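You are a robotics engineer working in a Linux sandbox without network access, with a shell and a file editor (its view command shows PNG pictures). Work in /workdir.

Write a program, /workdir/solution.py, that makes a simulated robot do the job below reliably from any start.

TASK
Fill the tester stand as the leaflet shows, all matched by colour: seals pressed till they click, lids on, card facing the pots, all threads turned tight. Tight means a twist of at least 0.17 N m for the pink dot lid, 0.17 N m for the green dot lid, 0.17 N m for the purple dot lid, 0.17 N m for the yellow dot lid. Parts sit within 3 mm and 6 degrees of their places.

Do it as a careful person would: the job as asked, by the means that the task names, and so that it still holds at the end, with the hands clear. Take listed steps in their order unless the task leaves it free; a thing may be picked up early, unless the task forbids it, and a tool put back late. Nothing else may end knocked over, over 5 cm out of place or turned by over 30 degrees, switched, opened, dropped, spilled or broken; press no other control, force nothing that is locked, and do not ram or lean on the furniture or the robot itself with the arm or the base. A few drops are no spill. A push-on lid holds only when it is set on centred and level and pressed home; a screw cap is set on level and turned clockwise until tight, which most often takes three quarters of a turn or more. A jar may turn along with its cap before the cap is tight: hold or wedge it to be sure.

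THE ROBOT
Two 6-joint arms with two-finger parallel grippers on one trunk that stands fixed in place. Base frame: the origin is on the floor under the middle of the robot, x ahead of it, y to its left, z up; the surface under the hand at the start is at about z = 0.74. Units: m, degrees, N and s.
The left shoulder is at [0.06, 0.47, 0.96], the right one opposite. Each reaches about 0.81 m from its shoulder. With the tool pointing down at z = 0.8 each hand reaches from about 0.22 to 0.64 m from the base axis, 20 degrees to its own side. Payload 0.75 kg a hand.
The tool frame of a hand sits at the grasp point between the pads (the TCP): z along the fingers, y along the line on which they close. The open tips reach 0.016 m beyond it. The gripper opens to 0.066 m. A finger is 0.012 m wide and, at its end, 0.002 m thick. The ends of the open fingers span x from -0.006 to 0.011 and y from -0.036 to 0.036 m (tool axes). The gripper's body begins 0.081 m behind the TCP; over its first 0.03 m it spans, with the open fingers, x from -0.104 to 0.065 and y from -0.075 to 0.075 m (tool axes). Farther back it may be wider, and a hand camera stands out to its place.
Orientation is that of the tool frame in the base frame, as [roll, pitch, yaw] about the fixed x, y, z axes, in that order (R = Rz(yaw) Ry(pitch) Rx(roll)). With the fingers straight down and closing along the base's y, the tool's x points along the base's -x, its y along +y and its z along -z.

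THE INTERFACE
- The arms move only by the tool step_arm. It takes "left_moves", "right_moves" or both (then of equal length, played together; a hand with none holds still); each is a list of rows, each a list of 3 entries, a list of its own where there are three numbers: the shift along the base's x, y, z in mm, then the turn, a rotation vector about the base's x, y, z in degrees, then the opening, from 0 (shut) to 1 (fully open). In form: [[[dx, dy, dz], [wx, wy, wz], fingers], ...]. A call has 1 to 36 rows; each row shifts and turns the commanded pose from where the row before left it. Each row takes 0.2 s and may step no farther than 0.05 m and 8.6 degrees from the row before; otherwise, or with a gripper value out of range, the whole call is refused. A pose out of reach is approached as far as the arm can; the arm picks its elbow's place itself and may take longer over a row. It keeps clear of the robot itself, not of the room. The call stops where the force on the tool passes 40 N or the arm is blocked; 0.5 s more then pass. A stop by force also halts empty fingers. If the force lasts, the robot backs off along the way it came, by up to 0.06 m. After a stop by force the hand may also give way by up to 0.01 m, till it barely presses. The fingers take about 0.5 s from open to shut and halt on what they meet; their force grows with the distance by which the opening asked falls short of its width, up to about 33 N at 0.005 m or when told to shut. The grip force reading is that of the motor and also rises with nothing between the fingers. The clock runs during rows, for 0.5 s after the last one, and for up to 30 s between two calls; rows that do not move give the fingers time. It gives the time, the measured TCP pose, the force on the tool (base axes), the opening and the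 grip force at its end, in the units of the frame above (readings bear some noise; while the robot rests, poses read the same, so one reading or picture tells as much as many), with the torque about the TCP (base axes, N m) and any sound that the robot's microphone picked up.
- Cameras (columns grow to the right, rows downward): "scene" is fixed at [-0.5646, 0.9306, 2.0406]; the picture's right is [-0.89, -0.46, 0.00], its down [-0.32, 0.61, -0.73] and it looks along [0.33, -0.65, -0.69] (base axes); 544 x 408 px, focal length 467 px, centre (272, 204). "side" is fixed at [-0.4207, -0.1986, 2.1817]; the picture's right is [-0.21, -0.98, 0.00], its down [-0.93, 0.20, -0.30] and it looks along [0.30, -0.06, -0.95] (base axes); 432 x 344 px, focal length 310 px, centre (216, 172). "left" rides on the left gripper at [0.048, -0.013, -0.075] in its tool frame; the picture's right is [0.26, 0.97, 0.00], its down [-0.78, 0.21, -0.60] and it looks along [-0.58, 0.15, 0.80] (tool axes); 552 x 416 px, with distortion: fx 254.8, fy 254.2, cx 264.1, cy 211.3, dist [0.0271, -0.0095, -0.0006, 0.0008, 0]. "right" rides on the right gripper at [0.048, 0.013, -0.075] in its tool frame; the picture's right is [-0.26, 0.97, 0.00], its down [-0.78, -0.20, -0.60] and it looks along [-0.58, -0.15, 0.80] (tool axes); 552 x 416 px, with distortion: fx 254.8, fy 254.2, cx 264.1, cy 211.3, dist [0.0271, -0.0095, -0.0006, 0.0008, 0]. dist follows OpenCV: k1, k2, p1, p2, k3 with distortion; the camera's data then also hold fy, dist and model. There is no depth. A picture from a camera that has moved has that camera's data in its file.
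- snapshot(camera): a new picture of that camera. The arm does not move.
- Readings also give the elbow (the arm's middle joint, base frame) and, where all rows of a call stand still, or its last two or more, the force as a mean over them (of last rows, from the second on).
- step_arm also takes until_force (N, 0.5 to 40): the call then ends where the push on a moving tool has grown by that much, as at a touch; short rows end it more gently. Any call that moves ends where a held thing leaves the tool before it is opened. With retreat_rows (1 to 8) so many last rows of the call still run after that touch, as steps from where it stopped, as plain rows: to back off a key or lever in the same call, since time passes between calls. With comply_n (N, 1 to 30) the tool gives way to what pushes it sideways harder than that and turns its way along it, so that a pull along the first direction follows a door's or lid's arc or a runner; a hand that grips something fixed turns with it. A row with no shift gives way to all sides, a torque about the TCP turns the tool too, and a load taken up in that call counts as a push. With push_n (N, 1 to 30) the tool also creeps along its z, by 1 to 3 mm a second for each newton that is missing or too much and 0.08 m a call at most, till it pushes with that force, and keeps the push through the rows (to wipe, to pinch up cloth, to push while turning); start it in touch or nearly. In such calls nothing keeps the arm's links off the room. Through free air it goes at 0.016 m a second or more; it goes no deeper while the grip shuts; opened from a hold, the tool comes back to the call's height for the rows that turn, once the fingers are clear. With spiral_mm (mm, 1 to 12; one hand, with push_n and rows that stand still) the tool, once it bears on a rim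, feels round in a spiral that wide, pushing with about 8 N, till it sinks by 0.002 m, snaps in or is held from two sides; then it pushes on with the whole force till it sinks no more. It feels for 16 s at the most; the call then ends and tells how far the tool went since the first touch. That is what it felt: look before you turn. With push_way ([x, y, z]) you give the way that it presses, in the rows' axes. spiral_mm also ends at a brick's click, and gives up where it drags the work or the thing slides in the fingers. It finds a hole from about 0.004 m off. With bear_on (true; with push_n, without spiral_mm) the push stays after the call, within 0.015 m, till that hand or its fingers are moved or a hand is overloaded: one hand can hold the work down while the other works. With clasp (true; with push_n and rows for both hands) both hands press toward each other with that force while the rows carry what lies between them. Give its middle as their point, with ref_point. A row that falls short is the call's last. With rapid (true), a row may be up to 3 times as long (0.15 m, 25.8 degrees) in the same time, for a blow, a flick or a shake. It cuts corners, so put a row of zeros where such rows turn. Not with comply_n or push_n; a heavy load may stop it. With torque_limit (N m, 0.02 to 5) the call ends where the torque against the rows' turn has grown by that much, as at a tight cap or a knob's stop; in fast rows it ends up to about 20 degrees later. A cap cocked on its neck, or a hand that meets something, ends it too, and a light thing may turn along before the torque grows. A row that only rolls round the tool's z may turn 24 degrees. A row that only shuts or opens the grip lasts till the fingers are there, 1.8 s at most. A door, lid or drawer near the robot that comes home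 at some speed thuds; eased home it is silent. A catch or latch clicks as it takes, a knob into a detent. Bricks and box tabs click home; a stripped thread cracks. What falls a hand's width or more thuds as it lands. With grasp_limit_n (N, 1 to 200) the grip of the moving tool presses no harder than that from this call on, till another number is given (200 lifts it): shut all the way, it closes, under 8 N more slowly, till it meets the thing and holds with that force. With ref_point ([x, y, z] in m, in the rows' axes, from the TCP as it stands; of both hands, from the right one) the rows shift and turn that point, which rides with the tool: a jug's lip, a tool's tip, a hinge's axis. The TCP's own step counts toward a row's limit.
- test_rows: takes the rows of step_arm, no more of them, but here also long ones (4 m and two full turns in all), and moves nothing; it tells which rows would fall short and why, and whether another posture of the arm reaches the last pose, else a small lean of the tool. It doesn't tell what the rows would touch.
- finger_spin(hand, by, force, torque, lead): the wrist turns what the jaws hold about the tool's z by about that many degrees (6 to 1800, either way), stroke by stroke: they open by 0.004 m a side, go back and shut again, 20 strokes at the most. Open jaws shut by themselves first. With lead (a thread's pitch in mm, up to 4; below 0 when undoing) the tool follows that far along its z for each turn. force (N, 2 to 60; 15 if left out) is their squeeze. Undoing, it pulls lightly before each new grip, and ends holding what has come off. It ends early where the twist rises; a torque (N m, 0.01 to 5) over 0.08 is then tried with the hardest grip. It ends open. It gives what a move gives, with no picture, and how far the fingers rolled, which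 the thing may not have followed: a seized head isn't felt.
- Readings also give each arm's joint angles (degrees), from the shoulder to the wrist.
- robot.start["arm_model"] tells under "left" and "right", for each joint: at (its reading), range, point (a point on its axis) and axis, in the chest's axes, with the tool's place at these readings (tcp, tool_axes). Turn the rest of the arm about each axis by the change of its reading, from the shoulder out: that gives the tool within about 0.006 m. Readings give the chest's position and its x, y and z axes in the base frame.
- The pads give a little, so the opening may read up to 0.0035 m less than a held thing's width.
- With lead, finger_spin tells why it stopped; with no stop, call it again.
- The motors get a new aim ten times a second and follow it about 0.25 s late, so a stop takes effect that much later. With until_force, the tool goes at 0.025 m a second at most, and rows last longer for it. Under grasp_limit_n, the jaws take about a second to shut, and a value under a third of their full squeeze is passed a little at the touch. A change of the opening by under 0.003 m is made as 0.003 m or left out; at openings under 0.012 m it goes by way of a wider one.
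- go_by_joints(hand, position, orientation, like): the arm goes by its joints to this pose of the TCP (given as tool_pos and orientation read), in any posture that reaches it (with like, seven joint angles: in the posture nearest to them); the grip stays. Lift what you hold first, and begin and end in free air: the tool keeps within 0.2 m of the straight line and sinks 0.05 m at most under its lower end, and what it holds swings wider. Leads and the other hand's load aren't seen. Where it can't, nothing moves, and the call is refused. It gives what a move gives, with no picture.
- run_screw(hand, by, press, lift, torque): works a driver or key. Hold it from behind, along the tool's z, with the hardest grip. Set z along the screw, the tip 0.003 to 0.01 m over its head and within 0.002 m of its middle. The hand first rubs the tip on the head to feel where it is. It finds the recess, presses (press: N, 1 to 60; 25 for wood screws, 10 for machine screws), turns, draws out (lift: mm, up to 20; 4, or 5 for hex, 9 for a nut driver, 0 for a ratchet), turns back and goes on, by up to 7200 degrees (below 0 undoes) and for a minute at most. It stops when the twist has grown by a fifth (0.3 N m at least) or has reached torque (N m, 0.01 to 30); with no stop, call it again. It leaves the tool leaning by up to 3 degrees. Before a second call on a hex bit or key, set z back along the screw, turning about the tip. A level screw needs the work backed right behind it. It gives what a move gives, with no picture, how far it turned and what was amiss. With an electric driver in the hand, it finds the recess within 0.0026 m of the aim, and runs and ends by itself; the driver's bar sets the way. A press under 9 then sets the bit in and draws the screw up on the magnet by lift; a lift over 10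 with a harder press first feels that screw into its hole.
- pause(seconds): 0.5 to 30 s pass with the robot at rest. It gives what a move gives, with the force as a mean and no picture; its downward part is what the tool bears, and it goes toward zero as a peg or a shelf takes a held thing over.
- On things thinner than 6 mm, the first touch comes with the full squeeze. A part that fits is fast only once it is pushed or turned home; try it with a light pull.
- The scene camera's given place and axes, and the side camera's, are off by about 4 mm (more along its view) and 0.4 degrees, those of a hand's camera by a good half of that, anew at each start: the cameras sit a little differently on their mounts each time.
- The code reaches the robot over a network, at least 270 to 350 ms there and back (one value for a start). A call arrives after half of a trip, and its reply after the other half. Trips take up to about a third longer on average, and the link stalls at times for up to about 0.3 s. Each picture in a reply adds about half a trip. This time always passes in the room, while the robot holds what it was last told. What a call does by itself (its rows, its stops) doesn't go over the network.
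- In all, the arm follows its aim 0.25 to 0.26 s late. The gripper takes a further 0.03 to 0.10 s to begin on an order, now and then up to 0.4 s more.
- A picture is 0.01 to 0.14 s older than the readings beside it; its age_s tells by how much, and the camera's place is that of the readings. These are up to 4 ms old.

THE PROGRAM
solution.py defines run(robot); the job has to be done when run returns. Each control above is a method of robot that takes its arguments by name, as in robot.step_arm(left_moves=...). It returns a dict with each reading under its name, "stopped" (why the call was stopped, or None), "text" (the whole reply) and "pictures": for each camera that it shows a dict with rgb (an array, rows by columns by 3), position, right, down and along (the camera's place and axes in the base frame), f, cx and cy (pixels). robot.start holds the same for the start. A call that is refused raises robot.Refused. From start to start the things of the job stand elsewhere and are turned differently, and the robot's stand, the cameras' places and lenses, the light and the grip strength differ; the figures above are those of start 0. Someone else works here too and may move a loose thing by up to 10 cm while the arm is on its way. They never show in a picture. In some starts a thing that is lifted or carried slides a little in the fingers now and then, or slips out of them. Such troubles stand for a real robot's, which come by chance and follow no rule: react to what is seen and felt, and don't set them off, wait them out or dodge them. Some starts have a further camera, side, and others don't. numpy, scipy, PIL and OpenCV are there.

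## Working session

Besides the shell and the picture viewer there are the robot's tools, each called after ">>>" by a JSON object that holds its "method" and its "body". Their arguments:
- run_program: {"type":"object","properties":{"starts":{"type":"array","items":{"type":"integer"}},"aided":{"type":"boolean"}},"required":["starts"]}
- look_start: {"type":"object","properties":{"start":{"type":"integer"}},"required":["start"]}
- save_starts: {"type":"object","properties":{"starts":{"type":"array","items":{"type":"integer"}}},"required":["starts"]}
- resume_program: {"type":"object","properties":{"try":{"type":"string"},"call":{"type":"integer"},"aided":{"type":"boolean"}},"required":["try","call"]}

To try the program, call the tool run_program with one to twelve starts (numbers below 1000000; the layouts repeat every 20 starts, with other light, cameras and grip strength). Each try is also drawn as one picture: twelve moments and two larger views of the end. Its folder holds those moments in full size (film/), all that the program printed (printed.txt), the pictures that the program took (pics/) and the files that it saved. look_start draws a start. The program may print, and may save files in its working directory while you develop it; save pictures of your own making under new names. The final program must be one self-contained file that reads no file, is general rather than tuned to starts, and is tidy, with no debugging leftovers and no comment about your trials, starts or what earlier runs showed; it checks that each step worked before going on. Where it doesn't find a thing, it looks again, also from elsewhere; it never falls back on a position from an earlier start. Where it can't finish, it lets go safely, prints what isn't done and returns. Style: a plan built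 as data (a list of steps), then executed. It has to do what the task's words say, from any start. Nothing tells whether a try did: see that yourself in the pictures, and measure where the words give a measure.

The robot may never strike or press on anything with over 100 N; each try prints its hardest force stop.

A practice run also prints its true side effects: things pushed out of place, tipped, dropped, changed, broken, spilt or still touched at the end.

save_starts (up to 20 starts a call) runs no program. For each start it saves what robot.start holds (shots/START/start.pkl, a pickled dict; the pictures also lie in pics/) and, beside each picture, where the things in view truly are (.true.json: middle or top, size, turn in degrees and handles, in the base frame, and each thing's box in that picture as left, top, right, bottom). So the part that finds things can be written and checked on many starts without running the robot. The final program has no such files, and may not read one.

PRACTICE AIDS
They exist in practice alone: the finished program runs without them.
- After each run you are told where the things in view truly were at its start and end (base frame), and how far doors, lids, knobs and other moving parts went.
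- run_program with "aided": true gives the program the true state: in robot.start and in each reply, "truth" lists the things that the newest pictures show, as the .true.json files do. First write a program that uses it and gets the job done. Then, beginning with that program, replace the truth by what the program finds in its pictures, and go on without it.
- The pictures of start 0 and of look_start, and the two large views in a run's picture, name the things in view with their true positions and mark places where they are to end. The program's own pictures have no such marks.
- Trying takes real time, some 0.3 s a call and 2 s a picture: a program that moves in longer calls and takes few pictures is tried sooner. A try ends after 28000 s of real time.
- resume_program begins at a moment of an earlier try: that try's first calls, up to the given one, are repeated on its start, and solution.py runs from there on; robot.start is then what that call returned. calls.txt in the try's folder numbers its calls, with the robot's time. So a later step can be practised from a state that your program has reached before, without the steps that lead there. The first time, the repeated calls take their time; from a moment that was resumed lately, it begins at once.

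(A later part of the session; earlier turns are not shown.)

```bash
cd /workdir/w && sed -n 520,980p ../solution.py
```

```text
            known, depth = first_hits(others, self.eye, rays)
            rays, shown, depth = (values[visible & (known != colour)] for values in (rays, shown, depth))
            for guess.R, level in itertools.product(POSTURES[thing.kind], (0.0, 0.02, 0.045)) if shown.sum() > 40 else ():
                ray = rays[shown].mean(0)
                for _ in range(2):
                    guess.p = self.eye + ray * (TABLE + level + 0.018 - self.eye[2]) / min(ray[2], -0.05) - guess.R[:, 2] * PATCH[thing.kind][0]
                    seen, near = first_hits([guess], self.eye, rays)
                    covered = np.isin(seen, (colour, VAGUE)) & (near < depth + 0.03)
                    ray = ray + rays[shown].mean(0) - rays[covered if covered.any() else shown].mean(0)
                found.append(((covered & shown).sum() / (covered | shown).sum() + 0.1 * (guess.R[2, 2] > 0.99), guess.p, guess.R))
        return [pose for overlap, *pose in sorted(found, key=lambda entry: -entry[0])[:10] if overlap > 0.5]


# ---------------------------------------------------------------- the hands

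TIP = np.array([0.0037, 0.0, 0.016])
PAD = np.array([0.0033, 0.0, 0.010])
CLEAR_HEIGHT, CARRY_HEIGHT, FREE_HEIGHT = 0.822, 0.85, 0.875
CARRY_STEP, HOVER = 0.018, 0.045


def attitude(heading, tilt=0.0, sideways=0.0):
    """Fingers down with the camera behind them, tipped out along the heading and then to its left."""
    return rz(heading) @ ry(-tilt) @ turn([sideways, 0, 0]) @ DOWN


def hand_points(width):
    """Points on the outside of the fingers and on the gripper's body, in tool axes."""
    fingers = [[x, s * (width / 2 + y), 0.016 - back] for s in (-1, 1) for back in np.arange(0.001, 0.08, 0.008)
               for x in (0.0085 + 0.21 * back, -0.001 - 0.36 * back) for y in (0, 0.0033 + 0.42 * back)]
    body = itertools.product(np.linspace(-0.104, 0.065, 8), np.linspace(-0.075, 0.075, 7), (-0.081, -0.11, -0.14))
    return np.array(fingers + list(body))


def in_range(p):
    return min(norm((p - shoulder)[:2]) for shoulder in SHOULDER.values()) < 0.7


def trunk_gap(p, R):
    """About how far a hand at this pose could come closer to the robot's trunk."""
    return p[0] - 0.225 + 0.77 * max(p[2] - 0.78, -0.015) - 0.047 * R[0, 2] - 0.027 * abs(R[0, 1])


class Hand(Arm):
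    """An arm with its camera, in true poses: it learns from its pictures how far the readings are off."""

    def __init__(self, robot, hand):
        super().__init__(robot, hand)
        self.mount, self.mount_shifts, self.cast = nominal_mount(hand), [], None
        self.lean, self.roll, self.rise = np.zeros(3), 0.0, 0.0
        self.held, self.hold, self.source = None, None, None
        self.parked = False

    def radial(self, p):
        return bearing(p - SHOULDER[self.hand])

    def leaning(self, p):
        return turn(rz(self.radial(p)) @ self.lean)

    def pose(self):
        return self.p + UP * self.rise, self.leaning(self.p) @ self.R @ rz(self.roll)

    def reading(self, p, R):
        return p - UP * self.rise, self.leaning(p).T @ R @ rz(-self.roll)

    def reaches(self, p, R, spare=0.0):
        p, R = self.reading(p, R)
        if not 0.2 < norm(p - HAND * R[:, 2] - SHOULDER[self.hand]) < 0.595 - spare:
            return False
        q = inverse(self.hand, p, R)
        return q[1] < 68.5 and abs(q[3]) < 110 and 20 < q[4] < 122 and abs(q[5]) < 165

    def go(self, p, R, step=0.04, **options):
        self.parked = False
        arrived = self.move(*self.reading(p, R), min(step, CARRY_STEP) if self.held else step, **options)
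        self.carry()
        if not arrived and self.stopped:
            raise Trouble(f'the {self.hand} hand was {self.stopped}')

    def lever(self):
        """The point that fine moves are meant for, in tool axes: the foot of what is held, or else the fingertips."""
        return self.hold[0] + self.hold[1] @ self.held.foot if self.held else TIP

    def miss(self, p, R):
        here, axes = self.pose()
        return p - here + (R - axes) @ self.lever()

    def nudge(self, p, R):
        """Corrects the place sideways, by the wrist alone."""
        self.trim([self.reading(p, R)], (3, 4, 5), self.lever())
        self.carry()

    def feel(self, points, R, push=0.0):
        """Goes through points close by, by the wrist and the shoulder's lift, and ends with a push downward."""
        self.trim([self.reading(p, R) for p in points], (1, 3, 4, 5), self.lever(), push=(0, 0, -push), learn=False)
        self.carry()

    def lower(self, p, R, rows, push):
        self.feel(np.linspace(p - UP * self.miss(p, R)[2], p, rows + 1)[1:], R, push)

    def feel_in(self, p, R):
        """Lowers what is held, and circles lightly if it lands on a rim. Returns how far above its place it stays."""
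        self.lower(p, R, 4, 2)
        for radius in (0.002, 0.004):
            if -self.miss(p, R)[2] > 0.003:
                self.feel([p + rz(angle) @ [radius, 0, 0] for angle in range(0, 360, 45)] + [p], R, 3)
        return -self.miss(p, R)[2]

    def free_height(self):
        return FREE_HEIGHT if not self.held else CLEAR_HEIGHT + 1.1 * self.hold[0][2]

    def rise_to(self, z):
        p, R = self.pose()
        if p[2] < z - 0.004:
            self.go(at_height(p, z), R, 0.025, push=(0, 0, 0))
        if self.adrift:
            self.regain()

    def travel(self, p, R, **options):
        """Up to a free height, across, and down to the pose."""
        if norm((p - self.pose()[0])[:2]) > 0.03:
            height = max(p[2] + 0.01, self.free_height())
            self.rise_to(height)
            self.go(at_height(p, height), R, **options)
        self.go(p, R, 0.012, **options)
        if norm(p - self.pose()[0]) > 0.012:
            self.regain()
            self.go(p, R, 0.012)

    def settle(self, p, R, way):
        """Arrives slowly along the way, which leaves the joints on a known side of their friction."""
        self.go(p - 0.012 * way, R, 0.012)
        self.go(p, R, 0.006)
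        self.nudge(p, R)

    def roll_to(self, angle):
        """Rolls the wrist alone."""
        count = int(abs(angle - self.q[5]) / 22) + 1
        self.play([np.r_[self.q[:5], roll] for roll in np.linspace(self.q[5], angle, count + 1)[1:]], learn=False)

    def park(self):
        if not self.parked:
            p, R = SHOULDER[self.hand] + [0.27, 0, 0.02], attitude(0)
            if self.command is None:
                self.start_at(p, R)
            else:
                self.rise_to(self.free_height())
                self.go(p, R, 0.048, opening=None if self.held else 1.0)
            self.parked = True

    def take_hold(self, thing):
        p, R = self.pose()
        self.held, self.hold = thing, ((thing.p - p) @ R, R.T @ thing.R)

    def still_holds(self):
        if self.held and self.width < 0.2 * GRIP[self.held.kind][2]:
            self.held.p, self.held.R, self.held.astray = at_height(self.held.p, TRAY_FLOOR), rz(self.held.yaw), True
            self.held = None
        return self.held is not None

    def carry(self):
        if self.held:
            p, R = self.pose()
            self.held.p, self.held.R = p + R @ self.hold[0], R @ self.hold[1]

    def look(self):
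        picture = self.robot.snapshot(camera=self.hand)['pictures'][self.hand]
        if len(self.mount_shifts) < 3 and self.width > 0.065:
            self.find_mount(picture)
        if self.cast is None:
            self.cast = View(picture, *self.pose(), self.mount, self.width).colour_cast()
        return View(picture, *self.pose(), self.mount, self.width, self.cast)

    def find_mount(self, picture):
        """Finds where the camera really sits from the outlines of the open fingers."""
        place, axes = nominal_mount(self.hand)
        view, pairs = View(picture, np.zeros(3), np.eye(3), (place, axes), None), finger_edges(self.width)
        normals, steps, grid = view.normals(pairs), np.full((len(pairs), 3), -0.6), np.arange(-8, 9) / 1000
        shift = view.slide(pairs[:, 0], normals, steps, np.array([[x, y, z] for x in grid for y in grid for z in grid[::2]]))
        motion, support = view.fit(lambda more, _: (pairs[:, 0] + shift + more, normals, steps), np.zeros(3), np.eye(6)[:, :3] * 0.003)
        if support > 0.8:
            self.mount_shifts.append(shift + motion[:3])
            self.mount = (place - np.median(self.mount_shifts, axis=0), axes)

    def overlook(self, point, heading=None, distance=0.36, least_tilt=0):
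        """Looks at a point from above, so that it shows just clear of the fingertips."""
        heading = self.radial(point) if heading is None else heading
        for tilt in range(least_tilt, 50, 5):
            R = attitude(heading, tilt)
            p = point - R @ (self.mount[0] + distance * np.array([-0.35, 0, 0.94]))
            if self.reaches(p, R, 0.01):
                self.rise_to(self.free_height())
                self.go(p, R, 0.048, opening=None if self.held else 1.0)
                return self.look()


# ---------------------------------------------------------------- the job

GRIP = {'pot': (0.024, 1.0, 0.048), 'seal': (0.0145, 0.5, 0.013), 'lid': (0.013, 1.0, 0.049), 'card': (0.08, 0.45, 0.002)}
KINDS = ('pot', 'seal', 'lid')
TIGHT, ROLL_FRICTION, SWEEP = 0.17, 0.06, 80
SEAT = {'pot': (0.0, 0.008), 'seal': (0.038, 0.004), 'lid': (0.036, 0.007)}
SLOTTED = np.diag([0.005, 0.0003, 0.004, 4, 4, 0.2])
STAND_YAW, CARD_SLANT = -90.0, 9.0
LOOSE, UNSETTLED = np.diag([0.005, 0.005, 0.003, 0, 0, 0]), np.diag([0.003, 0.003, 0.003, 4, 4, 0])
TUMBLED = np.diag([0.008, 0.008, 0.008, 12, 12, 12])
LEANING, SLIDING = np.diag([0.005, 0.005, 0.002, 2, 2, 3]), np.diag([0.002, 0.0004, 0.002, 0.5, 2.5, 0])
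SPOTS = np.array([[0.48, 0.0], [0.42, 0.28], [0.42, -0.28], [0.34, 0.0], [0.54, 0.26], [0.54, -0.26], [0.6, 0.0],
                  [0.34, 0.2], [0.34, -0.2], [0.4, 0.42], [0.4, -0.42], [0.5, 0.13], [0.5, -0.13]])


class Job:
    def __init__(self, robot):
        self.hands = [Hand(robot, name) for name in SHOULDER]
        self.stand, self.card = Thing('stand'), Thing('card')
        self.parts = {(kind, colour): Thing(kind, colour) for kind in KINDS for colour in COLOURS}
        self.seated, self.survey_views, self.pick_ups = [], [], Counter()
        self.berth, self.free_spots, self.stand_seen_by = None, None, None

    def use(self, hand):
        for other in self.hands:
            if other is not hand or hand.command is None:
                other.park()
        return hand

    def use_at_stand(self, hand):
        """The hands' errors differ, so each goes by where it has seen the stand itself."""
        if self.stand_seen_by is not hand:
            self.find(self.stand, hand)
        return self.use(hand)

    def nearest_hand(self, p):
        return min(self.hands, key=lambda hand: norm(p[:2] - SHOULDER[hand.hand][:2]))

    def others(self, *but):
        return [thing for thing in (self.stand, self.card, *self.parts.values()) if thing.p is not None and thing not in but]

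    # ------------------------------------------------------------ seeing

    def body(self, thing):
        return [thing] + (self.seated if thing is self.stand else [])

    def locate(self, view, thing, freedom, within=0.0, seeds=None, pivot=None, enough=0.55, ample=0.75):
        """Fits the thing to the picture from each seed pose and keeps the best fit, if it is good enough."""
        body = self.body(thing)
        best = (enough, None, [(part.p, part.R) for part in body])
        for p, R in [(thing.p, thing.R)] if seeds is None else seeds:
            if thing.p is not None:
                displace(body[1:], p - thing.p, R @ thing.R.T, thing.p)
            thing.p, thing.R = p, R
            motion, support = view.match(body, self.others(*body), p if pivot is None else pivot, freedom, within)
            if support > best[0]:
                best = (support, motion, [(part.p, part.R) for part in body])
            if support > ample:
                break
        for part, pose in zip(body, best[2]):
            part.p, part.R = pose
        return best[1]

    def kind_at(self, view, colour, point):
        """Which kind of loose thing, if any, fits a patch of colour."""
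        if self.stand.p is not None and first_hits(self.body(self.stand), view.eye, point[None] - view.eye)[0][0] != GROUND:
            return None
        for kind in ('lid', 'seal', 'pot'):
            thing = Thing(kind, colour)
            thing.p = at_height(view.on_plane(view.pixels(point), TRAY_FLOOR + PATCH[kind][0]), TRAY_FLOOR)
            if view.match([thing], [], thing.p, LOOSE, 0.02)[1] > (0.7 if kind == 'pot' else 0.8) and (kind != 'lid' or view.shows_lid(thing)):
                return kind

    def seeds(self, view, thing):
        """Poses from which to fit a thing: where it was last seen, and where patches of its colours suggest."""
        last = thing.p
        if last is not None and not thing.astray:
            yield last, thing.R
        if thing is self.stand:
            tags = [(well[0], tag) for colour, well in WELLS.items() for tag in view.blobs(colour, TABLE + DECK, 0.015, 0.05)]
            for (x, a), (x2, b) in itertools.combinations(tags, 2):
                if x2 > x and abs(norm(b - a) - (x2 - x)) < 0.012:
                    R = rz(bearing(b - a))
                    yield (a + b) / 2 - R @ [(x + x2) / 2, TAG_Y, DECK], R
        elif thing is self.card:
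            yield from ((at_height(self.whereabouts(thing) if last is None else last, TRAY_FLOOR), rz(STAND_YAW + yaw)) for yaw in (0, -8, 8, -16, 16))
        else:
            height, least, most = PATCH[thing.kind]
            for p in view.blobs(thing.colour, TRAY_FLOOR + height, least, most):
                if in_range(p) and self.kind_at(view, thing.colour, p) == thing.kind:
                    yield at_height(p, TRAY_FLOOR), np.eye(3)

    def whereabouts(self, thing):
        """Where a thing was last seen, or else where things of its kind are likely to be."""
        if thing.p is not None:
            return thing.p[:2]
        if thing is self.card:
            return np.median([self.parts['pot', colour].p[:2] for colour in COLOURS], axis=0) + [0.11, 0]
        return SPOTS[0 if thing is self.stand else 1 if thing.kind == 'pot' else 2]

    def see(self, hand, view, thing):
        """Finds the thing in the picture. The stand also tells how the hand really leans and how high it is."""
        if thing is self.card:
            return any(self.locate(view, thing, LEANING, within, self.seeds(view, thing), enough=0.62) is not None for within in (0.02, 0.1))
        if thing.astray:
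            return self.see_upright(view, thing, 0.88) or self.see_astray(view, thing) or self.see_upright(view, thing, 0.65)
        if thing is not self.stand:
            return self.see_upright(view, thing, 0.65)
        p = hand.pose()[0]
        if self.locate(view, thing, np.diag([0.01, 0.01, 0.003, 1.5, 1.5, 4]), 0.02, self.seeds(view, thing), p) is None:
            return False
        level = turn(rotvec(rz(thing.yaw) @ thing.R.T))
        drop = UP * (TABLE - (level @ (thing.p - p) + p)[2])
        displace(self.body(thing), drop, level, p)
        view.eye, view.axes = level @ (view.eye - p) + p + drop, level @ view.axes
        hand.lean, hand.rise = hand.lean + rz(-hand.radial(p)) @ rotvec(level), hand.rise + drop[2]
        hand.carry()
        self.stand_seen_by = hand
        return True

    def see_upright(self, view, thing, enough):
        return self.locate(view, thing, LOOSE, 0.02, self.seeds(view, thing), enough=enough, ample=max(enough, 0.8)) is not None

    def see_astray(self, view, thing):
        """Finds a round thing that may have fallen, and may lie at any height and any way up."""
        before, middle = (thing.p, thing.R), UP * GRIP[thing.kind][0]
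        same_colour = [other.p for other in self.others(thing) if other.colour == thing.colour]
        seeds = [(p, R) for p, R in [before] * (thing.p is not None) + view.guesses(thing, self.others(thing))
                 if in_range(p) and all(norm((p - other)[:2]) > 0.035 for other in same_colour)]
        if self.locate(view, thing, TUMBLED, 0.008, seeds, enough=0.62, ample=0.95) is None or thing.lowest() < TABLE - 0.02:
            thing.p, thing.R = before
            return False
        if thing.R[2, 2] > np.cos(np.radians(12)):
            thing.p, thing.R = thing.world(middle) - middle, np.eye(3)
        return True

    def find(self, thing, hand=None):
        """Looks for a thing where it was last seen, then all over the table."""
        around = self.whereabouts(thing)
        for spot in [around] + [spot for spot in sorted(SPOTS, key=lambda spot: norm(spot - around)) if norm(spot - around) > 0.02]:
            looker = self.use(hand or self.nearest_hand(spot))
            view = looker.overlook(at_height(spot, TABLE), least_tilt=20 * (thing is self.card))
            if view and self.see(looker, view, thing):
                return view
        thing.astray = thing.kind in KINDS
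        raise Trouble(f'the {thing.name} is nowhere to be seen')

    def survey(self):
        for hand in self.hands:
            self.find(self.stand, hand)
            self.find_roll(hand)
            self.survey_views.append(hand.overlook(np.array([0.33, SHOULDER[hand.hand][1] / 6, TABLE]), 0, 0.4))
            wanted = [thing for (kind, _), thing in self.parts.items() if (kind == 'pot') == (hand.hand == 'left')]
            while wanted:
                view = self.find(wanted.pop(0), hand)
                self.survey_views.append(view)
                wanted = [thing for thing in wanted if not self.see(hand, view, thing)]
            if self.card.p is None:
                self.find(self.card, hand)

    def find_roll(self, hand):
        """Finds how far the hand is turned from its reading, by how the stand moves between two pictures."""
        heading, middle, sights = hand.radial(self.stand.p), self.stand.p, []
        for side in (0.08, -0.08, 0.04, -0.04):
            view = hand.overlook(middle + rz(heading) @ [0, side, 0], heading, 0.33)
            if view and self.see(hand, view, self.stand):
                sights.append((hand.pose()[0], self.stand.p))
                moved, slipped = np.subtract(sights[-1], sights[0])
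                if norm(moved) > 0.07 and norm(slipped) < 0.17 * norm(moved):
                    error = wrap(bearing(moved) - bearing(moved - slipped))
                    hand.roll -= error
                    displace([self.stand], 0, rz(error), hand.pose()[0])
                    return
        raise Trouble('the stand could not be sighted from two places')

    # ------------------------------------------------------------ the stand

    def free_table(self, grid):
        """Which points of the table the survey showed as bare wood or under the stand."""
        votes = 0
        for view in self.survey_views:
            warmth, brightness = view.log @ CHROMA[1], view.log.mean(2)
            bright = (view.clear > 0) & (brightness > np.percentile(brightness[view.clear > 0], 75) - 0.55)
            wood = bright & (np.abs(warmth - np.percentile(warmth[bright], 60) - 0.02) < 0.12)
            votes = votes + view.sample(np.float32(np.where(wood, 1.0, -0.9) * view.clear), view.pixels(grid))
        return (votes > 0) | (np.abs(self.stand.local(grid)[..., :2]) < [0.158, 0.065]).all(-1)

    def choose_berth(self):
        """The free place for the stand from which the wells are least far for both arms, but not too near the trunk."""
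        cell = 0.004
        grid = np.stack(np.meshgrid(np.arange(0.16, 0.7, cell), np.arange(-0.36, 0.36, cell), [TABLE], indexing='ij'), -1)[:, :, 0]
        taken = np.float32(~self.free_table(grid))
        self.free_spots = grid[::10, ::10][cv2.blur(taken, (23, 23))[::10, ::10] < 0.1]
        crowding = sum(cv2.blur(taken, (int(long / cell) | 1, int(wide / cell) | 1)) for long, wide in ((0.305, 0.105), (0.33, 0.11)))
        far = np.max([norm(grid + rz(STAND_YAW) @ well - shoulder, axis=2) for well in WELLS.values() for shoulder in SHOULDER.values()], axis=0)
        return grid.reshape(-1, 3)[(np.maximum(0.285 - grid[..., 0], 0) + far + 0.8 * crowding).argmin()]

    def stand_route(self):
        """Poses (place, yaw) by which the stand comes to its berth; it turns in the middle between the trays."""
        p, yaw = self.stand.p, self.stand.yaw
        change = wrap(STAND_YAW - yaw)
        turning_place = self.berth + [0.085, 0, 0]
        corners = [(p, yaw)] + [(turning_place, yaw), (turning_place, yaw + 0.8 * change)] * int(abs(change) > 20) + [(self.berth, yaw + change)]
        route = [(p, yaw)]
        for (a, first), (b, last) in zip(corners, corners[1:]):
            count = int(max(norm(b - a) / 0.008, abs(last - first) / 4)) + 1
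            route += [(a + (b - a) * k / count, first + (last - first) * k / count) for k in range(1, count + 1)]
        return route

    @staticmethod
    def stand_grip(place, yaw, along, facing, tilt, sideways):
        """The pose of fingers that hold the wood between two wells."""
        R = attitude(yaw + facing, tilt, sideways)
        depth = 0.005 * np.sin(np.radians(tilt)) + 0.012 * abs(np.sin(np.radians(sideways)))
        return place + rz(yaw) @ [along, WELLS['pink'][1], WELL_FLOOR + depth] - R @ TIP, R

    def bring_stand(self):
        if self.berth is None:
            self.berth = self.choose_berth()
        for slack in (1, 1, 1, 1.3, 1.6, 2, 2.5, 3):
            if norm(self.stand.p - self.berth) < 0.012 * slack and abs(wrap(self.stand.yaw - STAND_YAW)) < 5 * slack:
                return
            self.drag_stand()
        raise Trouble('the stand does not come within reach')

    def drag_stand(self):
        def way(hand, grip):
            poses = (self.stand_grip(*pose, *grip) for pose in self.stand_route())
            return list(itertools.takewhile(lambda pose: hand.reaches(*pose), poses))

        def merit(choice):
            hand, (along, _, tilt, sideways) = choice
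            poses = way(*choice)
            if not poses or not hand.reaches(poses[0][0] - HOVER * poses[0][1][:, 2], poses[0][1], 0.004):
                return -np.inf
            room = min(self.clearance(*pose, 0.05, self.stand) for pose in poses[::4])
            return len(poses) - (tilt / 12) ** 2 - abs(sideways) / 3 - abs(along) * 50 - 2000 * max(0, 0.01 - room)

        hand, grip = max(itertools.product(self.hands, itertools.product((0, -0.074, 0.074), (90, -90), range(0, 41, 10), (0, 8, -8))), key=merit)
        if merit((hand, grip)) == -np.inf:
            raise Trouble('no hand reaches the stand')

        def pose():
            return self.stand_grip(self.stand.p, self.stand.yaw, *grip)

        self.approach(self.use_at_stand(hand), self.stand, pose, 0.75)
        hand.settle(*pose(), pose()[1][:, 2])
        hand.go(*pose(), push=(0, 0, -4))
        self.close(hand, 0.0235)
        poses = way(hand, grip) or [pose()]
        p, R = poses[-1]
        if hand.play([inverse(hand.hand, *hand.reading(*pose)) for pose in poses]):
            hand.go(p + 0.7 * at_height(p - hand.pose()[0], 0), R, 0.005)
        hand.play([hand.q], push=(0, 0, 0), learn=False)
        self.stand.p = at_height(hand.pose()[0], TABLE)
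        hand.grip(0.7)
        self.find(self.stand, hand)

    # ------------------------------------------------------------ gripping

    def clearance(self, p, R, width, *but):
        points = hand_points(width) @ R.T + p
        near = [thing for thing in self.others(*but) if norm(thing.p - p) < 0.25]
        return min([solid.distance(thing.local(points)).min() for thing in near for solid in thing.solids[:2]], default=1.0)
```

```bash
cd /workdir/w && sed -n 980,1440p ../solution.py
```

```text
    def approach(self, hand, thing, pose, opening, back=HOVER, aside=0.0):
        """Hovers before the pose until a picture from there confirms it."""
        for _ in range(3):
            (p, R), axis = pose(), thing.R[:, 2]
            hover = p - back * R[:, 2]
            if not hand.reaches(hover, R, -0.008):
                break
            hand.travel(hover + aside * R[:, 1], R, opening=opening)
            if not self.see(hand, hand.look(), thing):
                self.find(thing, hand if thing is self.stand else None)
                break
            moved = norm(pose()[0] - p) + 0.03 * norm(thing.R[:, 2] - axis)
            if moved < 0.008:
                return
            if moved > 0.025:
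                break
        raise Trouble(f'the {thing.name} is not where it was')

    @staticmethod
    def close(hand, width):
        if not max(width - 0.004, 0.0004) < hand.grip(0.0) < width + 0.004:
            raise Trouble('the fingers closed on the wrong width')

    def grasp(self, hand, thing, pose, aside=0.0):
        _, opening, width = GRIP[thing.kind]
        try:
            self.approach(self.use_at_stand(hand), self.stand if thing in self.seated else thing, pose, opening, aside=aside)
        finally:
            self.seated = [other for other in self.seated if other is not thing]
        p, R = pose()
        if aside:
            hand.go(p - 0.04 * R[:, 2], R, 0.015)
        hand.settle(p, R, R[:, 2])
        self.close(hand, width)
        p, R = hand.pose()
        upright = thing.R[:, 2] - R[:, 1] * (R[:, 1] @ thing.R[:, 2])
        sideways = R[:, 1] * np.sign(R[:, 1] @ thing.R[:, 1] + 1e-9)
        thing.R = np.c_[np.cross(sideways, upright / norm(upright)), sideways, upright / norm(upright)]
        thing.p = thing.p - R[:, 1] * (R[:, 1] @ (thing.p - p))
        hand.take_hold(thing)
        hand.source = p, R
        hand.go(p + UP * (0.03 if thing is self.card else 0.02), R, 0.01)
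        self.see_held(hand, hand.look())

    def see_held(self, hand, view):
        """Finds how the held thing sits in the fingers, where it may have slid."""
        thing, (p, R) = hand.held, hand.pose()
        if not hand.still_holds():
            raise Trouble(f'the {thing.name} slipped out')
        if thing is not self.card:
            seeds = [(thing.p - UP * down + R[:, 0] * along, thing.R) for down in (0, 0.004, 0.008, 0.012) for along in (0, -0.004, 0.004)]
            if self.locate(view, thing, np.kron(np.eye(2), R) @ SLIDING, 0, seeds, p + R @ PAD, enough=0.64, ample=0.64) is not None:
                hand.take_hold(thing)

    def sight(self, hand):
        """Looks at the stand, and at what the hand holds."""
        view, before = hand.look(), self.stand.world(list(WELLS.values()))
        seen = self.see(hand, view, self.stand)
        if hand.held:
            self.see_held(hand, view)
        if not seen:
            self.find(self.stand, hand)
        if not seen or norm(self.stand.world(list(WELLS.values())) - before, axis=1).max() > 0.025:
            raise Trouble('the stand is not where it was')

    def line_up(self, hand, pose, tolerance):
        """Comes down to a pose just above the stand, and corrects it by pictures."""
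        p, R = pose()
        hand.go(p + UP * 0.008, R, 0.012, push=(0, 0, 0))
        hand.go(p, R, 0.006)
        for _ in range(4):
            self.sight(hand)
            miss = norm(hand.miss(*pose())[:2])
            hand.nudge(*pose())
            if miss < tolerance:
                break

    def let_go(self, hand, opening):
        hand.play([hand.q], push=(0, 0, 0), learn=False)
        hand.held = None
        hand.grip(opening)

    def recover(self):
        """Draws the hands up after a trouble. What is carried stays in the hand."""
        for hand in self.hands:
            if not hand.parked and hand.command:
                if not hand.still_holds():
                    self.let_go(hand, max(hand.opening, min(1.0, hand.width / 0.066 + 0.2)))
                with suppress(Trouble):
                    hand.rise_to(hand.free_height())

    def withdraw(self):
        """Puts back what is still held, and takes both hands clear."""
        for hand in self.hands:
            if hand.held:
                (p, R), opening = hand.source, GRIP[hand.held.kind][1]
                with suppress(Trouble):
                    self.use(hand).travel(p + UP * 0.012, R)
                    hand.lower(p, R, 4, 2)
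                self.let_go(hand, opening)
            with suppress(Trouble):
                hand.park()

    # ------------------------------------------------------------ pots, seals and lids

    def seat_of(self, thing):
        return self.stand.world(WELLS[thing.colour] + UP * SEAT[thing.kind][0])

    def best_grip(self, hand, tilt, thing, base, axes, preferred, *ignored):
        """The cost and the attitude of the best grip on a round thing at this pose, at a tilt from its axis."""
        height, opening, _ = GRIP[thing.kind]
        options = [(np.inf, None)]
        for heading in range(0, 360, 10):
            R = axes @ attitude(heading, tilt)
            p = base + axes[:, 2] * height - R @ PAD
            slant = np.degrees(np.arccos(np.clip(-R[2, 2], -1, 1)))
            if slant < 52 and all(hand.reaches(place, R, spare) for place, spare in (
                    (p, 0.004), (at_height(p, CARRY_HEIGHT), 0.004), (p - HOVER * R[:, 2], -0.002))):
                lowest = p[2] + (hand_points(0.066 * opening) @ R[2]).min()
                room = min(self.clearance(p, R, 0.066 * opening, *ignored), lowest - TABLE, trunk_gap(p, R))
                options.append((abs(wrap(bearing(-R[:, 0]) - preferred)) / 40 + (slant / 23) ** 4 + 1000 * max(0, 0.003 - room), R))
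        return min(options, key=lambda option: option[0])

    def seat_grip(self, hand, tilt, thing):
        own = [self.parts[kind, thing.colour] for kind in KINDS]
        return self.best_grip(hand, tilt, thing, self.seat_of(thing), self.stand.R, self.stand.yaw + 90, *own)

    def take(self, thing, tilts, later_cost, limit):
        """Takes a round thing by the grip that costs least, with what the tilt costs later. Returns the hand, if any does."""
        choices = [(limit, None, None)]
        for hand, tilt in itertools.product(self.hands, tilts):
            later = later_cost(hand, tilt)
            if later < limit:
                cost, R = self.best_grip(hand, tilt, thing, thing.p, thing.R, hand.radial(thing.p), thing)
                choices.append((cost + later, hand, R))
        _, hand, R = min(choices, key=lambda choice: choice[0])
        if hand:
            self.grasp(hand, thing, lambda: (thing.world(UP * GRIP[thing.kind][0]) - R @ PAD, R))
        return hand

    def pick_up(self, thing):
        """Takes a round thing so that it can be set on its seat, if need be after setting it down afresh."""
        self.pick_ups[thing] += 1
        thing.astray |= self.pick_ups[thing] > 2
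        for _ in range(3):
            if thing.astray and thing not in self.seated:
                self.find(thing)
                looker = self.use(self.nearest_hand(thing.p))
                view = looker.overlook(thing.p, distance=0.2)
                if view:
                    self.see(looker, view, thing)
            hand = self.take(thing, range(0, 46, 3), lambda hand, tilt: tilt / 7 + self.seat_grip(hand, tilt, thing)[0], 32)
            if hand:
                return hand
            self.set_upright(thing)
        raise Trouble(f'the {thing.name} does not stay upright')

    def set_upright(self, thing):
        """Takes a thing any way it can, and sets it down on the free table so that it is upright or tips upright."""
        hand = self.holder(thing) or self.take(thing, range(0, 181, 10), lambda hand, tilt: tilt / 10, 50)
        if not hand:
            raise Trouble(f'no hand can take the {thing.name}')
        tilt, places = np.degrees(np.arccos(np.clip(-hand.hold[1][2, 2], -1, 1))), []
        tilt = min(tilt, max(tilt - 32, 30), 50)
        for spot in self.free_spots:
            cost, R = self.best_grip(hand, tilt, thing, spot + UP * 0.004, np.eye(3), hand.radial(spot), thing)
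            crowded = any(norm(other.local(spot) / (other.solids[0].half + 0.045), np.inf) < 1 for other in self.others(thing))
            places.append((cost + 10 * crowded + 15 * norm(spot[:2] - [0.42, 0]), spot, R))
        cost, spot, R = min(places, key=lambda place: place[0], default=(np.inf, None, None))
        if cost == np.inf:
            raise Trouble(f'there is no room to set the {thing.name} down')
        hand.travel(at_height(spot - R @ PAD, CARRY_HEIGHT), R)
        hand.carry()
        p = hand.pose()[0] - UP * (thing.lowest() - TABLE)
        hand.go(p + UP * 0.008, R, 0.012)
        hand.lower(p, R, 4, 2)
        self.let_go(hand, 1.0)
        hand.go(p - 0.05 * R[:, 2], R, 0.012)
        thing.astray = True

    def holder(self, thing):
        return next((self.use(hand) for hand in self.hands if hand.held is thing), None)

    def set_on(self, kind, colour):
        """Brings a part to its seat. One that slips out just over the seat may well land on it, which the picture tells."""
        thing = self.parts[kind, colour]
        hand = self.holder(thing) or self.pick_up(thing)
        try:
            self.lower_onto_seat(hand, thing)
        except Trouble:
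            if hand.still_holds() or norm((thing.p - self.seat_of(thing))[:2]) > 0.02:
                raise
        self.let_go(hand, min(GRIP[kind][1], 0.93))
        thing.p, thing.R = self.seat_of(thing), np.eye(3)
        self.seated.append(thing)
        hand.go(hand.pose()[0] + UP * 0.045, hand.pose()[1], 0.015)
        if not (self.sits(hand, hand.look(), thing) or self.sits(hand, hand.overlook(thing.p, distance=0.22), thing)):
            raise Trouble(f'the {thing.name} does not sit right')

    def lower_onto_seat(self, hand, thing):
        tilt, depth = bearing(-hand.hold[1][[2, 0], 2]), SEAT[thing.kind][1]
        if abs(tilt) > 55:
            self.set_upright(thing)
            raise Trouble(f'the {thing.name} sat askew in the fingers')
        cost, grip = self.seat_grip(hand, tilt, thing)
        heading = bearing(-grip[:, 0]) if cost < np.inf else hand.radial(self.seat_of(thing))

        def pose(above, ahead=0.0):
            R = attitude(heading, tilt)
            R = turn(np.degrees(np.cross(R @ hand.hold[1][:, 2], UP))) @ R
            return self.seat_of(thing) + rz(heading) @ [ahead, 0, above] - R @ hand.hold[0], R

        hand.travel(*pose(CARRY_HEIGHT - 0.01 - pose(0)[0][2], -0.0007 * tilt))
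        self.sight(hand)
        for ahead in (0, 0.0015, -0.0015):
            self.line_up(hand, lambda: pose(depth + 0.004, ahead), 0.0015)
            if hand.feel_in(*pose(0, ahead)) < 0.003:
                break
        if -hand.miss(*pose(0))[2] > depth + 0.003:
            raise Trouble(f'the {thing.name} does not go down')

    def sits(self, hand, view, thing):
        """Whether the picture shows the thing on its seat."""
        if not (view and self.see(hand, view, self.stand)):
            return False
        if thing.kind == 'seal':
            return view.shows_seal(thing)
        seat = self.seat_of(thing)
        seeds = [(seat + UP * up, np.eye(3)) for up in (0, 0.004, 0.008)]
        if self.locate(view, thing, UNSETTLED, 0.008, seeds, enough=0.45, ample=0.6) is None:
            return False
        if norm((thing.p - seat)[:2]) > 0.003 or thing.p[2] - seat[2] > 0.004:
            return False
        thing.p, thing.R = seat, np.eye(3)
        return True

    def bear_on(self, hand, thing, height, opening, turned=0.0):
        """Sets the tips of the parted fingers on a seated thing, and tells how much higher than expected they meet it.

        The fingers lie across the line of the arm, or turned so far from that, because there both bear alike.
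        """
        def pose(heading=self.stand.yaw + 90):
            R = attitude(heading)
            return thing.p + UP * (height + 0.002) - R @ TIP, R

        self.approach(hand, self.stand, pose, opening, 0.035)
        p, R = pose(hand.radial(thing.p) + turned)
        hand.settle(p, R, -UP)
        hand.lower(p - UP * 0.002, R, 2, 8)
        above = 0.002 - hand.miss(p, R)[2]
        if above < -0.0045:
            raise Trouble(f'the fingers miss the {thing.name}')
        return above

    def press_seal(self, colour):
        seal = self.parts['seal', colour]
        hand = self.use_at_stand(self.nearest_hand(seal.p))
        if not any(self.snaps(hand, seal) for _ in range(2)):
            raise Misplaced(f'the {seal.name} did not click')
        seal.p = self.seat_of(seal) - UP * 0.002

    def snaps(self, hand, seal):
        """Presses harder and harder till the click is heard."""
        self.bear_on(hand, seal, 0.0063, 0.35)
        hand.sounds, q = '', hand.q
        for force in (26, 34, 41, 47):
            if 'snap' in hand.sounds or not hand.play([q] * 3, push=(0, 0, -force)):
                break
        hand.play([hand.q] * 3, push=(0, 0, 0), learn=False)
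        hand.rise_to(CARRY_HEIGHT)
        return 'snap' in hand.sounds

    def screw_on(self, colour):
        """Runs the lid down, and twists it till it has several times borne more than the twist asked."""
        lid, heights, torques = self.parts['lid', colour], [], []
        hand = self.use_at_stand(self.nearest_hand(lid.p))
        self.run_down(hand, lid)
        for _ in range(6):
            heights.append(self.bear_on(hand, lid, 0.024, 0.58, SWEEP / 2))
            torques += self.twist(hand, lid)
            if len(heights) > 2 and min(heights) > 0.0025:
                raise Misplaced(f'the {lid.name} does not run down its thread')
            if len(torques) > 8 and sorted(torques)[-3] > TIGHT:
                return
        raise Trouble(f'the {lid.name} is not tight')

    def run_down(self, hand, lid):
        """Runs the lid down its thread in two strokes of the wrist, with a push that keeps the pot from turning."""
        def pose(heading=self.stand.yaw + 90):
            R = attitude(heading)
            return self.seat_of(lid) + UP * 0.0135 - R @ [0.0005, 0, PAD[2]], R

        self.approach(hand, self.stand, pose, 0.93, 0.04)
        for _ in range(2):
            hand.roll_to(-155)
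            hand.settle(*pose(hand.radial(lid.p) + 155), -UP)
            self.close(hand, GRIP['lid'][2])
            for angle in (0, 155):
                hand.play([hand.q] * 2, push=(0, 0, -12))
                hand.roll_to(angle)
            self.let_go(hand, 0.93)
            hand.rise_to(0.84)
        hand.roll_to(0)
        lid.p = self.seat_of(lid) - UP * 0.004

    @staticmethod
    def twist(hand, lid):
        """Turns the lid by the fingertips under a firm, slanting push that wedges the pot in its well. Returns the torques met.

        The hand tips sideways as needed to keep most of the load on the finger that the slant helps round.
        """
        middle, R, outward = hand.p + hand.R @ TIP, hand.R, rz(hand.radial(lid.p))[:, 0]
        force, sideways, torques = 28, 0.0, []
        for angles in [[0] * 3, [0] * 2, *np.split(np.arange(4, SWEEP + 1, 4), 4)]:
            attitudes = [turn(-sideways * outward) @ rz(-angle) @ R for angle in angles]
            if not hand.play([inverse(hand.hand, middle - axes @ TIP, axes) for axes in attitudes], push=force * (0.22 * outward - 0.975 * UP)):
                break
            torques.append(-hand.R[:, 2] @ hand.torque - ROLL_FRICTION)
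            force += np.clip(0.8 * (34 - hand.force), -4, 5)
            sideways = np.clip(sideways + 3 * (0.28 - hand.torque @ outward), -1, 3)
        hand.play([hand.q] * 3, push=(0, 0, 0), learn=False)
        hand.rise_to(CARRY_HEIGHT)
        return torques[2:]

    # ------------------------------------------------------------ the card

    @staticmethod
    def card_grip(p, R, tilt):
        """The pose of fingers that pinch the top of a card, tipped along it."""
        axes = R @ attitude(0, tilt)
        return p + R @ [-0.03, 0, GRIP['card'][0]] - axes @ PAD, axes

    def card_tilt(self, hand, *places):
        return next((tilt for tilt in range(0, 37, 3) if all(hand.reaches(*self.card_grip(*place, tilt), 0.006) for place in places)), 36)

    def pick_up_card(self):
        card, hand = self.card, self.hands[0]
        tilt = self.card_tilt(hand, (card.p + UP * 0.04, card.R), (self.stand.world(SLOT + UP * 0.07), self.stand.R @ ry(-CARD_SLANT)))
        self.grasp(hand, card, lambda: self.card_grip(card.p, card.R, tilt), aside=-0.05)
        return hand

    def second_view(self):
        """The right hand's picture of the slot, placed so that the stand is where the left hand saw it."""
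        hand, p, R, seen_by = self.hands[1], self.stand.p, self.stand.R, self.stand_seen_by
        for heading in (50, 60, 40):
            view = hand.overlook(self.stand.world(SLOT + UP * 0.05), self.stand.yaw + 90 + heading, 0.4, 20)
            if view and self.see(hand, view, self.stand):
                back = R @ self.stand.R.T
                view.eye, view.axes = back @ (view.eye - self.stand.p) + p, back @ view.axes
                displace(self.body(self.stand), p - self.stand.p, back, self.stand.p)
                self.stand_seen_by = seen_by
                yield view

    def watch_card(self, hand):
        """Finds how the card sits in the fingers, whose own camera sees it only edge-on."""
        card, (p, R) = self.card, hand.pose()
        freedom = np.kron(np.eye(2), R) * [0.005, 0.0002, 0.005, 0.2, 5, 0.3]
        seeds = [(card.p - UP * down, card.R) for down in (0, 0.006, 0.012, -0.006, 0.018)]
        if not any(self.locate(view, card, freedom, 0, seeds, p + R @ PAD, enough=0.5, ample=0.7) is not None for view in self.second_view()):
            raise Trouble('the card cannot be made out in the hand')
        hand.take_hold(card)

    def insert_card(self):
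        """Dips the near corner into the slot, draws it against the slot's end and lets the far corner sink."""
        card = self.card
        hand = self.holder(card) or self.pick_up_card()

        def pose(inside, above):
            """The card's near corner so far from its place along the slot, and so far above the rail."""
            R = self.stand.R @ ry(-CARD_SLANT) @ hand.hold[1].T
            return self.stand.world(at_height(SLOT + card.foot, RAIL_TOP) + [inside, 0, above]) - R @ hand.lever(), R

        hand.travel(*pose(0.01, 0.04))
        self.sight(hand)
        self.watch_card(hand)
        self.line_up(hand, lambda: pose(0.008, 0.006), 0.001)
        hand.lower(*pose(0.008, -0.009), 8, 0)
        self.watch_card(hand)
        if self.stand.local(card.world(card.foot))[2] > RAIL_TOP - 0.005:
            raise Trouble('the card misses the slot')
        hand.feel([pose(inside, -0.009)[0] for inside in np.linspace(0.006, -0.005, 6)], pose(0, 0)[1])
        self.let_go(hand, GRIP['card'][1])
        hand.go(hand.pose()[0] + UP * 0.045, hand.pose()[1], 0.01)

    def card_lean(self):
        """Makes sure that the card is down in the slot, and tells how far it leans to the rear."""
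        card = self.card
        for view in self.second_view():
            slot, R = self.stand.world(SLOT), self.stand.R
            seeds = [(slot, R @ turn([lean, 0, 0])) for lean in (0, 5, -5)]
            if self.locate(view, card, np.kron(np.eye(2), R) @ SLOTTED, 0, seeds, enough=0.55, ample=0.9) is not None:
                off, askew = (card.p - slot) @ R, rotvec(R.T @ card.R)
                if abs(off[0]) > 0.004 or off[2] > 0.005 or abs(askew[1]) > 2.5:
                    raise Misplaced('the card is not down in the slot')
                self.locate(view, card, np.kron(np.eye(2), R) @ (SLOTTED * [0.3, 1, 0.1, 1, 0, 1]), 0, [(slot, R @ turn([askew[0], 0, 0]))])
                return -rotvec(R.T @ card.R)[0]
        self.find(card)
        raise Misplaced('the card is not in the slot')

    def straighten_card(self):
        for tolerated in (1.3, 1.3, 1.7, 2.1, 2.5):
            lean = self.card_lean()
            if abs(lean) < tolerated:
                return
            self.rock_card(lean)
        raise Trouble('the card still leans')

    def rock_card(self, lean):
        """Tips a leaning card right over, which sets its foot against one side of the slot, and then back flat onto that side."""
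        hand, start = self.use_at_stand(self.hands[0]), 0.0016 * abs(lean)
        tilt = self.card_tilt(hand, (self.stand.world(SLOT + UP * 0.05), self.stand.R))

        def pose(over=start):
            return self.card_grip(self.stand.world(SLOT + [0, over * np.sign(lean), 0]), self.stand.R, tilt)

        self.approach(hand, self.stand, pose, 0.25)
        self.line_up(hand, pose, 0.001)
        for first, last in ((start, 0.0155), (0.0155, -0.006), (-0.006, -0.0086)):
            hand.feel([pose(over)[0] for over in np.linspace(first, last, int(abs(last - first) / 0.001) + 2)], pose()[1])
        hand.grip(0.45)
        hand.go(hand.pose()[0] + UP * 0.045, hand.pose()[1], 0.01)


# ---------------------------------------------------------------- the plan

Step = namedtuple('Step', 'what action arguments', defaults=[()])
ATTEMPTS = 6

PLAN = [
    Step('find the stand and the parts', Job.survey),
    Step('bring the stand within reach', Job.bring_stand),
    *[Step(f'set the {colour} pot in its well', Job.set_on, ('pot', colour)) for colour in COLOURS],
    *[step for colour in COLOURS for step in (Step(f'lay the {colour} seal on its pot', Job.set_on, ('seal', colour)),
                                              Step(f'press the {colour} seal till it clicks', Job.press_seal, (colour,)))],
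    *[step for colour in COLOURS for step in (Step(f'set the {colour} lid on its pot', Job.set_on, ('lid', colour)),
                                              Step(f'screw the {colour} lid tight', Job.screw_on, (colour,)))],
    Step('put the card in the slot, facing the pots', Job.insert_card),
    Step('stand the card straight', Job.straighten_card),
]


def run(robot):
    job, failures, done = Job(robot), Counter(), 0
    while done < len(PLAN) and max(failures.values(), default=0) < ATTEMPTS:
        step = PLAN[done]
        try:
            step.action(job, *step.arguments)
            done += 1
        except Trouble as trouble:
            print(f'Trouble with "{step.what}": {trouble}.')
            failures[step] += 1
            job.recover()
            done -= isinstance(trouble, Misplaced)
    job.withdraw()
    print('The stand is filled.' if done == len(PLAN) else 'Not done: ' + '; '.join(step.what for step in PLAN[done:]) + '.')
```

```bash
cd /workdir/w && awk 'length>140{print FILENAME":"FNR": "length": "$0}' core.py arm.py vis.py job.py main.py; cat mkf.sh
```

```text
arm.py:90: 141:         count = int(max(norm(p - self.p) / step, abs(goal[5] - self.q[5] - goal[0] + self.q[0]) / 7.5, norm(rotvec(R @ self.R.T)) / 7.5)) + 1
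vis.py:74: 141:                 Solid(colour, 0.0188, 0.03, 0.042 + FILM, hollow=True), Solid('grey', 0.0188, 0.03, 0.0328), Solid(colour, 0.0241, -FILM, 0)]
vis.py:149: 141:         for a, b, count in (([0.01295, 0.01241, -0.00613], [0.00842, 0.00329, 0.01587], 14), ([0.0069, 0, 0.01587], [0.0004, 0, 0.01587], 8),
vis.py:244: 143:             slopes = np.array([((self.pixels(points + 1e-3 * (f[:3] + np.cross(np.radians(f[3:]), points - pivot))) - pixels) * normals).sum(1)
vis.py:248: 152:                 weight = np.clip(2.5 * strength - 0.25, 0, 1) / (1 + ((miss - slopes @ change) / np.maximum(reach * 0.8 ** k, tolerance)) ** 2) ** 2 / 4
vis.py:322: 149:             shown, visible = (self.sample(np.float32(mask), self.pixels(self.eye + rays[None]))[0] > 0.5 for mask in (labels == colour, labels >= 0))
vis.py:328: 144:                     guess.p = self.eye + ray * (TABLE + level + 0.018 - self.eye[2]) / min(ray[2], -0.05) - guess.R[:, 2] * PATCH[thing.kind][0]
job.py:256: 143:             if view.match([thing], [], thing.p, LOOSE, 0.02)[1] > (0.7 if kind == 'pot' else 0.8) and (kind != 'lid' or view.shows_lid(thing)):
job.py:271: 151:             yield from ((at_height(self.whereabouts(thing) if last is None else last, TRAY_FLOOR), rz(STAND_YAW + yaw)) for yaw in (0, -8, 8, -16, 16))
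job.py:289: 141:             return any(self.locate(view, thing, LEANING, within, self.seeds(view, thing), enough=0.62) is not None for within in (0.02, 0.1))
job.py:380: 145:         far = np.max([norm(grid + rz(STAND_YAW) @ well - shoulder, axis=2) for well in WELLS.values() for shoulder in SHOULDER.values()], axis=0)
job.py:388: 145:         corners = [(p, yaw)] + [(turning_place, yaw), (turning_place, yaw + 0.8 * change)] * int(abs(change) > 20) + [(self.berth, yaw + change)]
job.py:424: 146:         hand, grip = max(itertools.product(self.hands, itertools.product((0, -0.074, 0.074), (90, -90), range(0, 41, 10), (0, 8, -8))), key=merit)
job.py:766: 144:             if not hand.play([inverse(hand.hand, middle - axes @ TIP, axes) for axes in attitudes], push=force * (0.22 * outward - 0.975 * UP)):
job.py:809: 142:         if not any(self.locate(view, card, freedom, 0, seeds, p + R @ PAD, enough=0.5, ample=0.7) is not None for view in self.second_view()):
cd /workdir/w; cat core.py arm.py vis.py job.py main.py > ../solution.py; python -c "import sys; sys.path.insert(0,\"/workdir\"); import solution"; date
```

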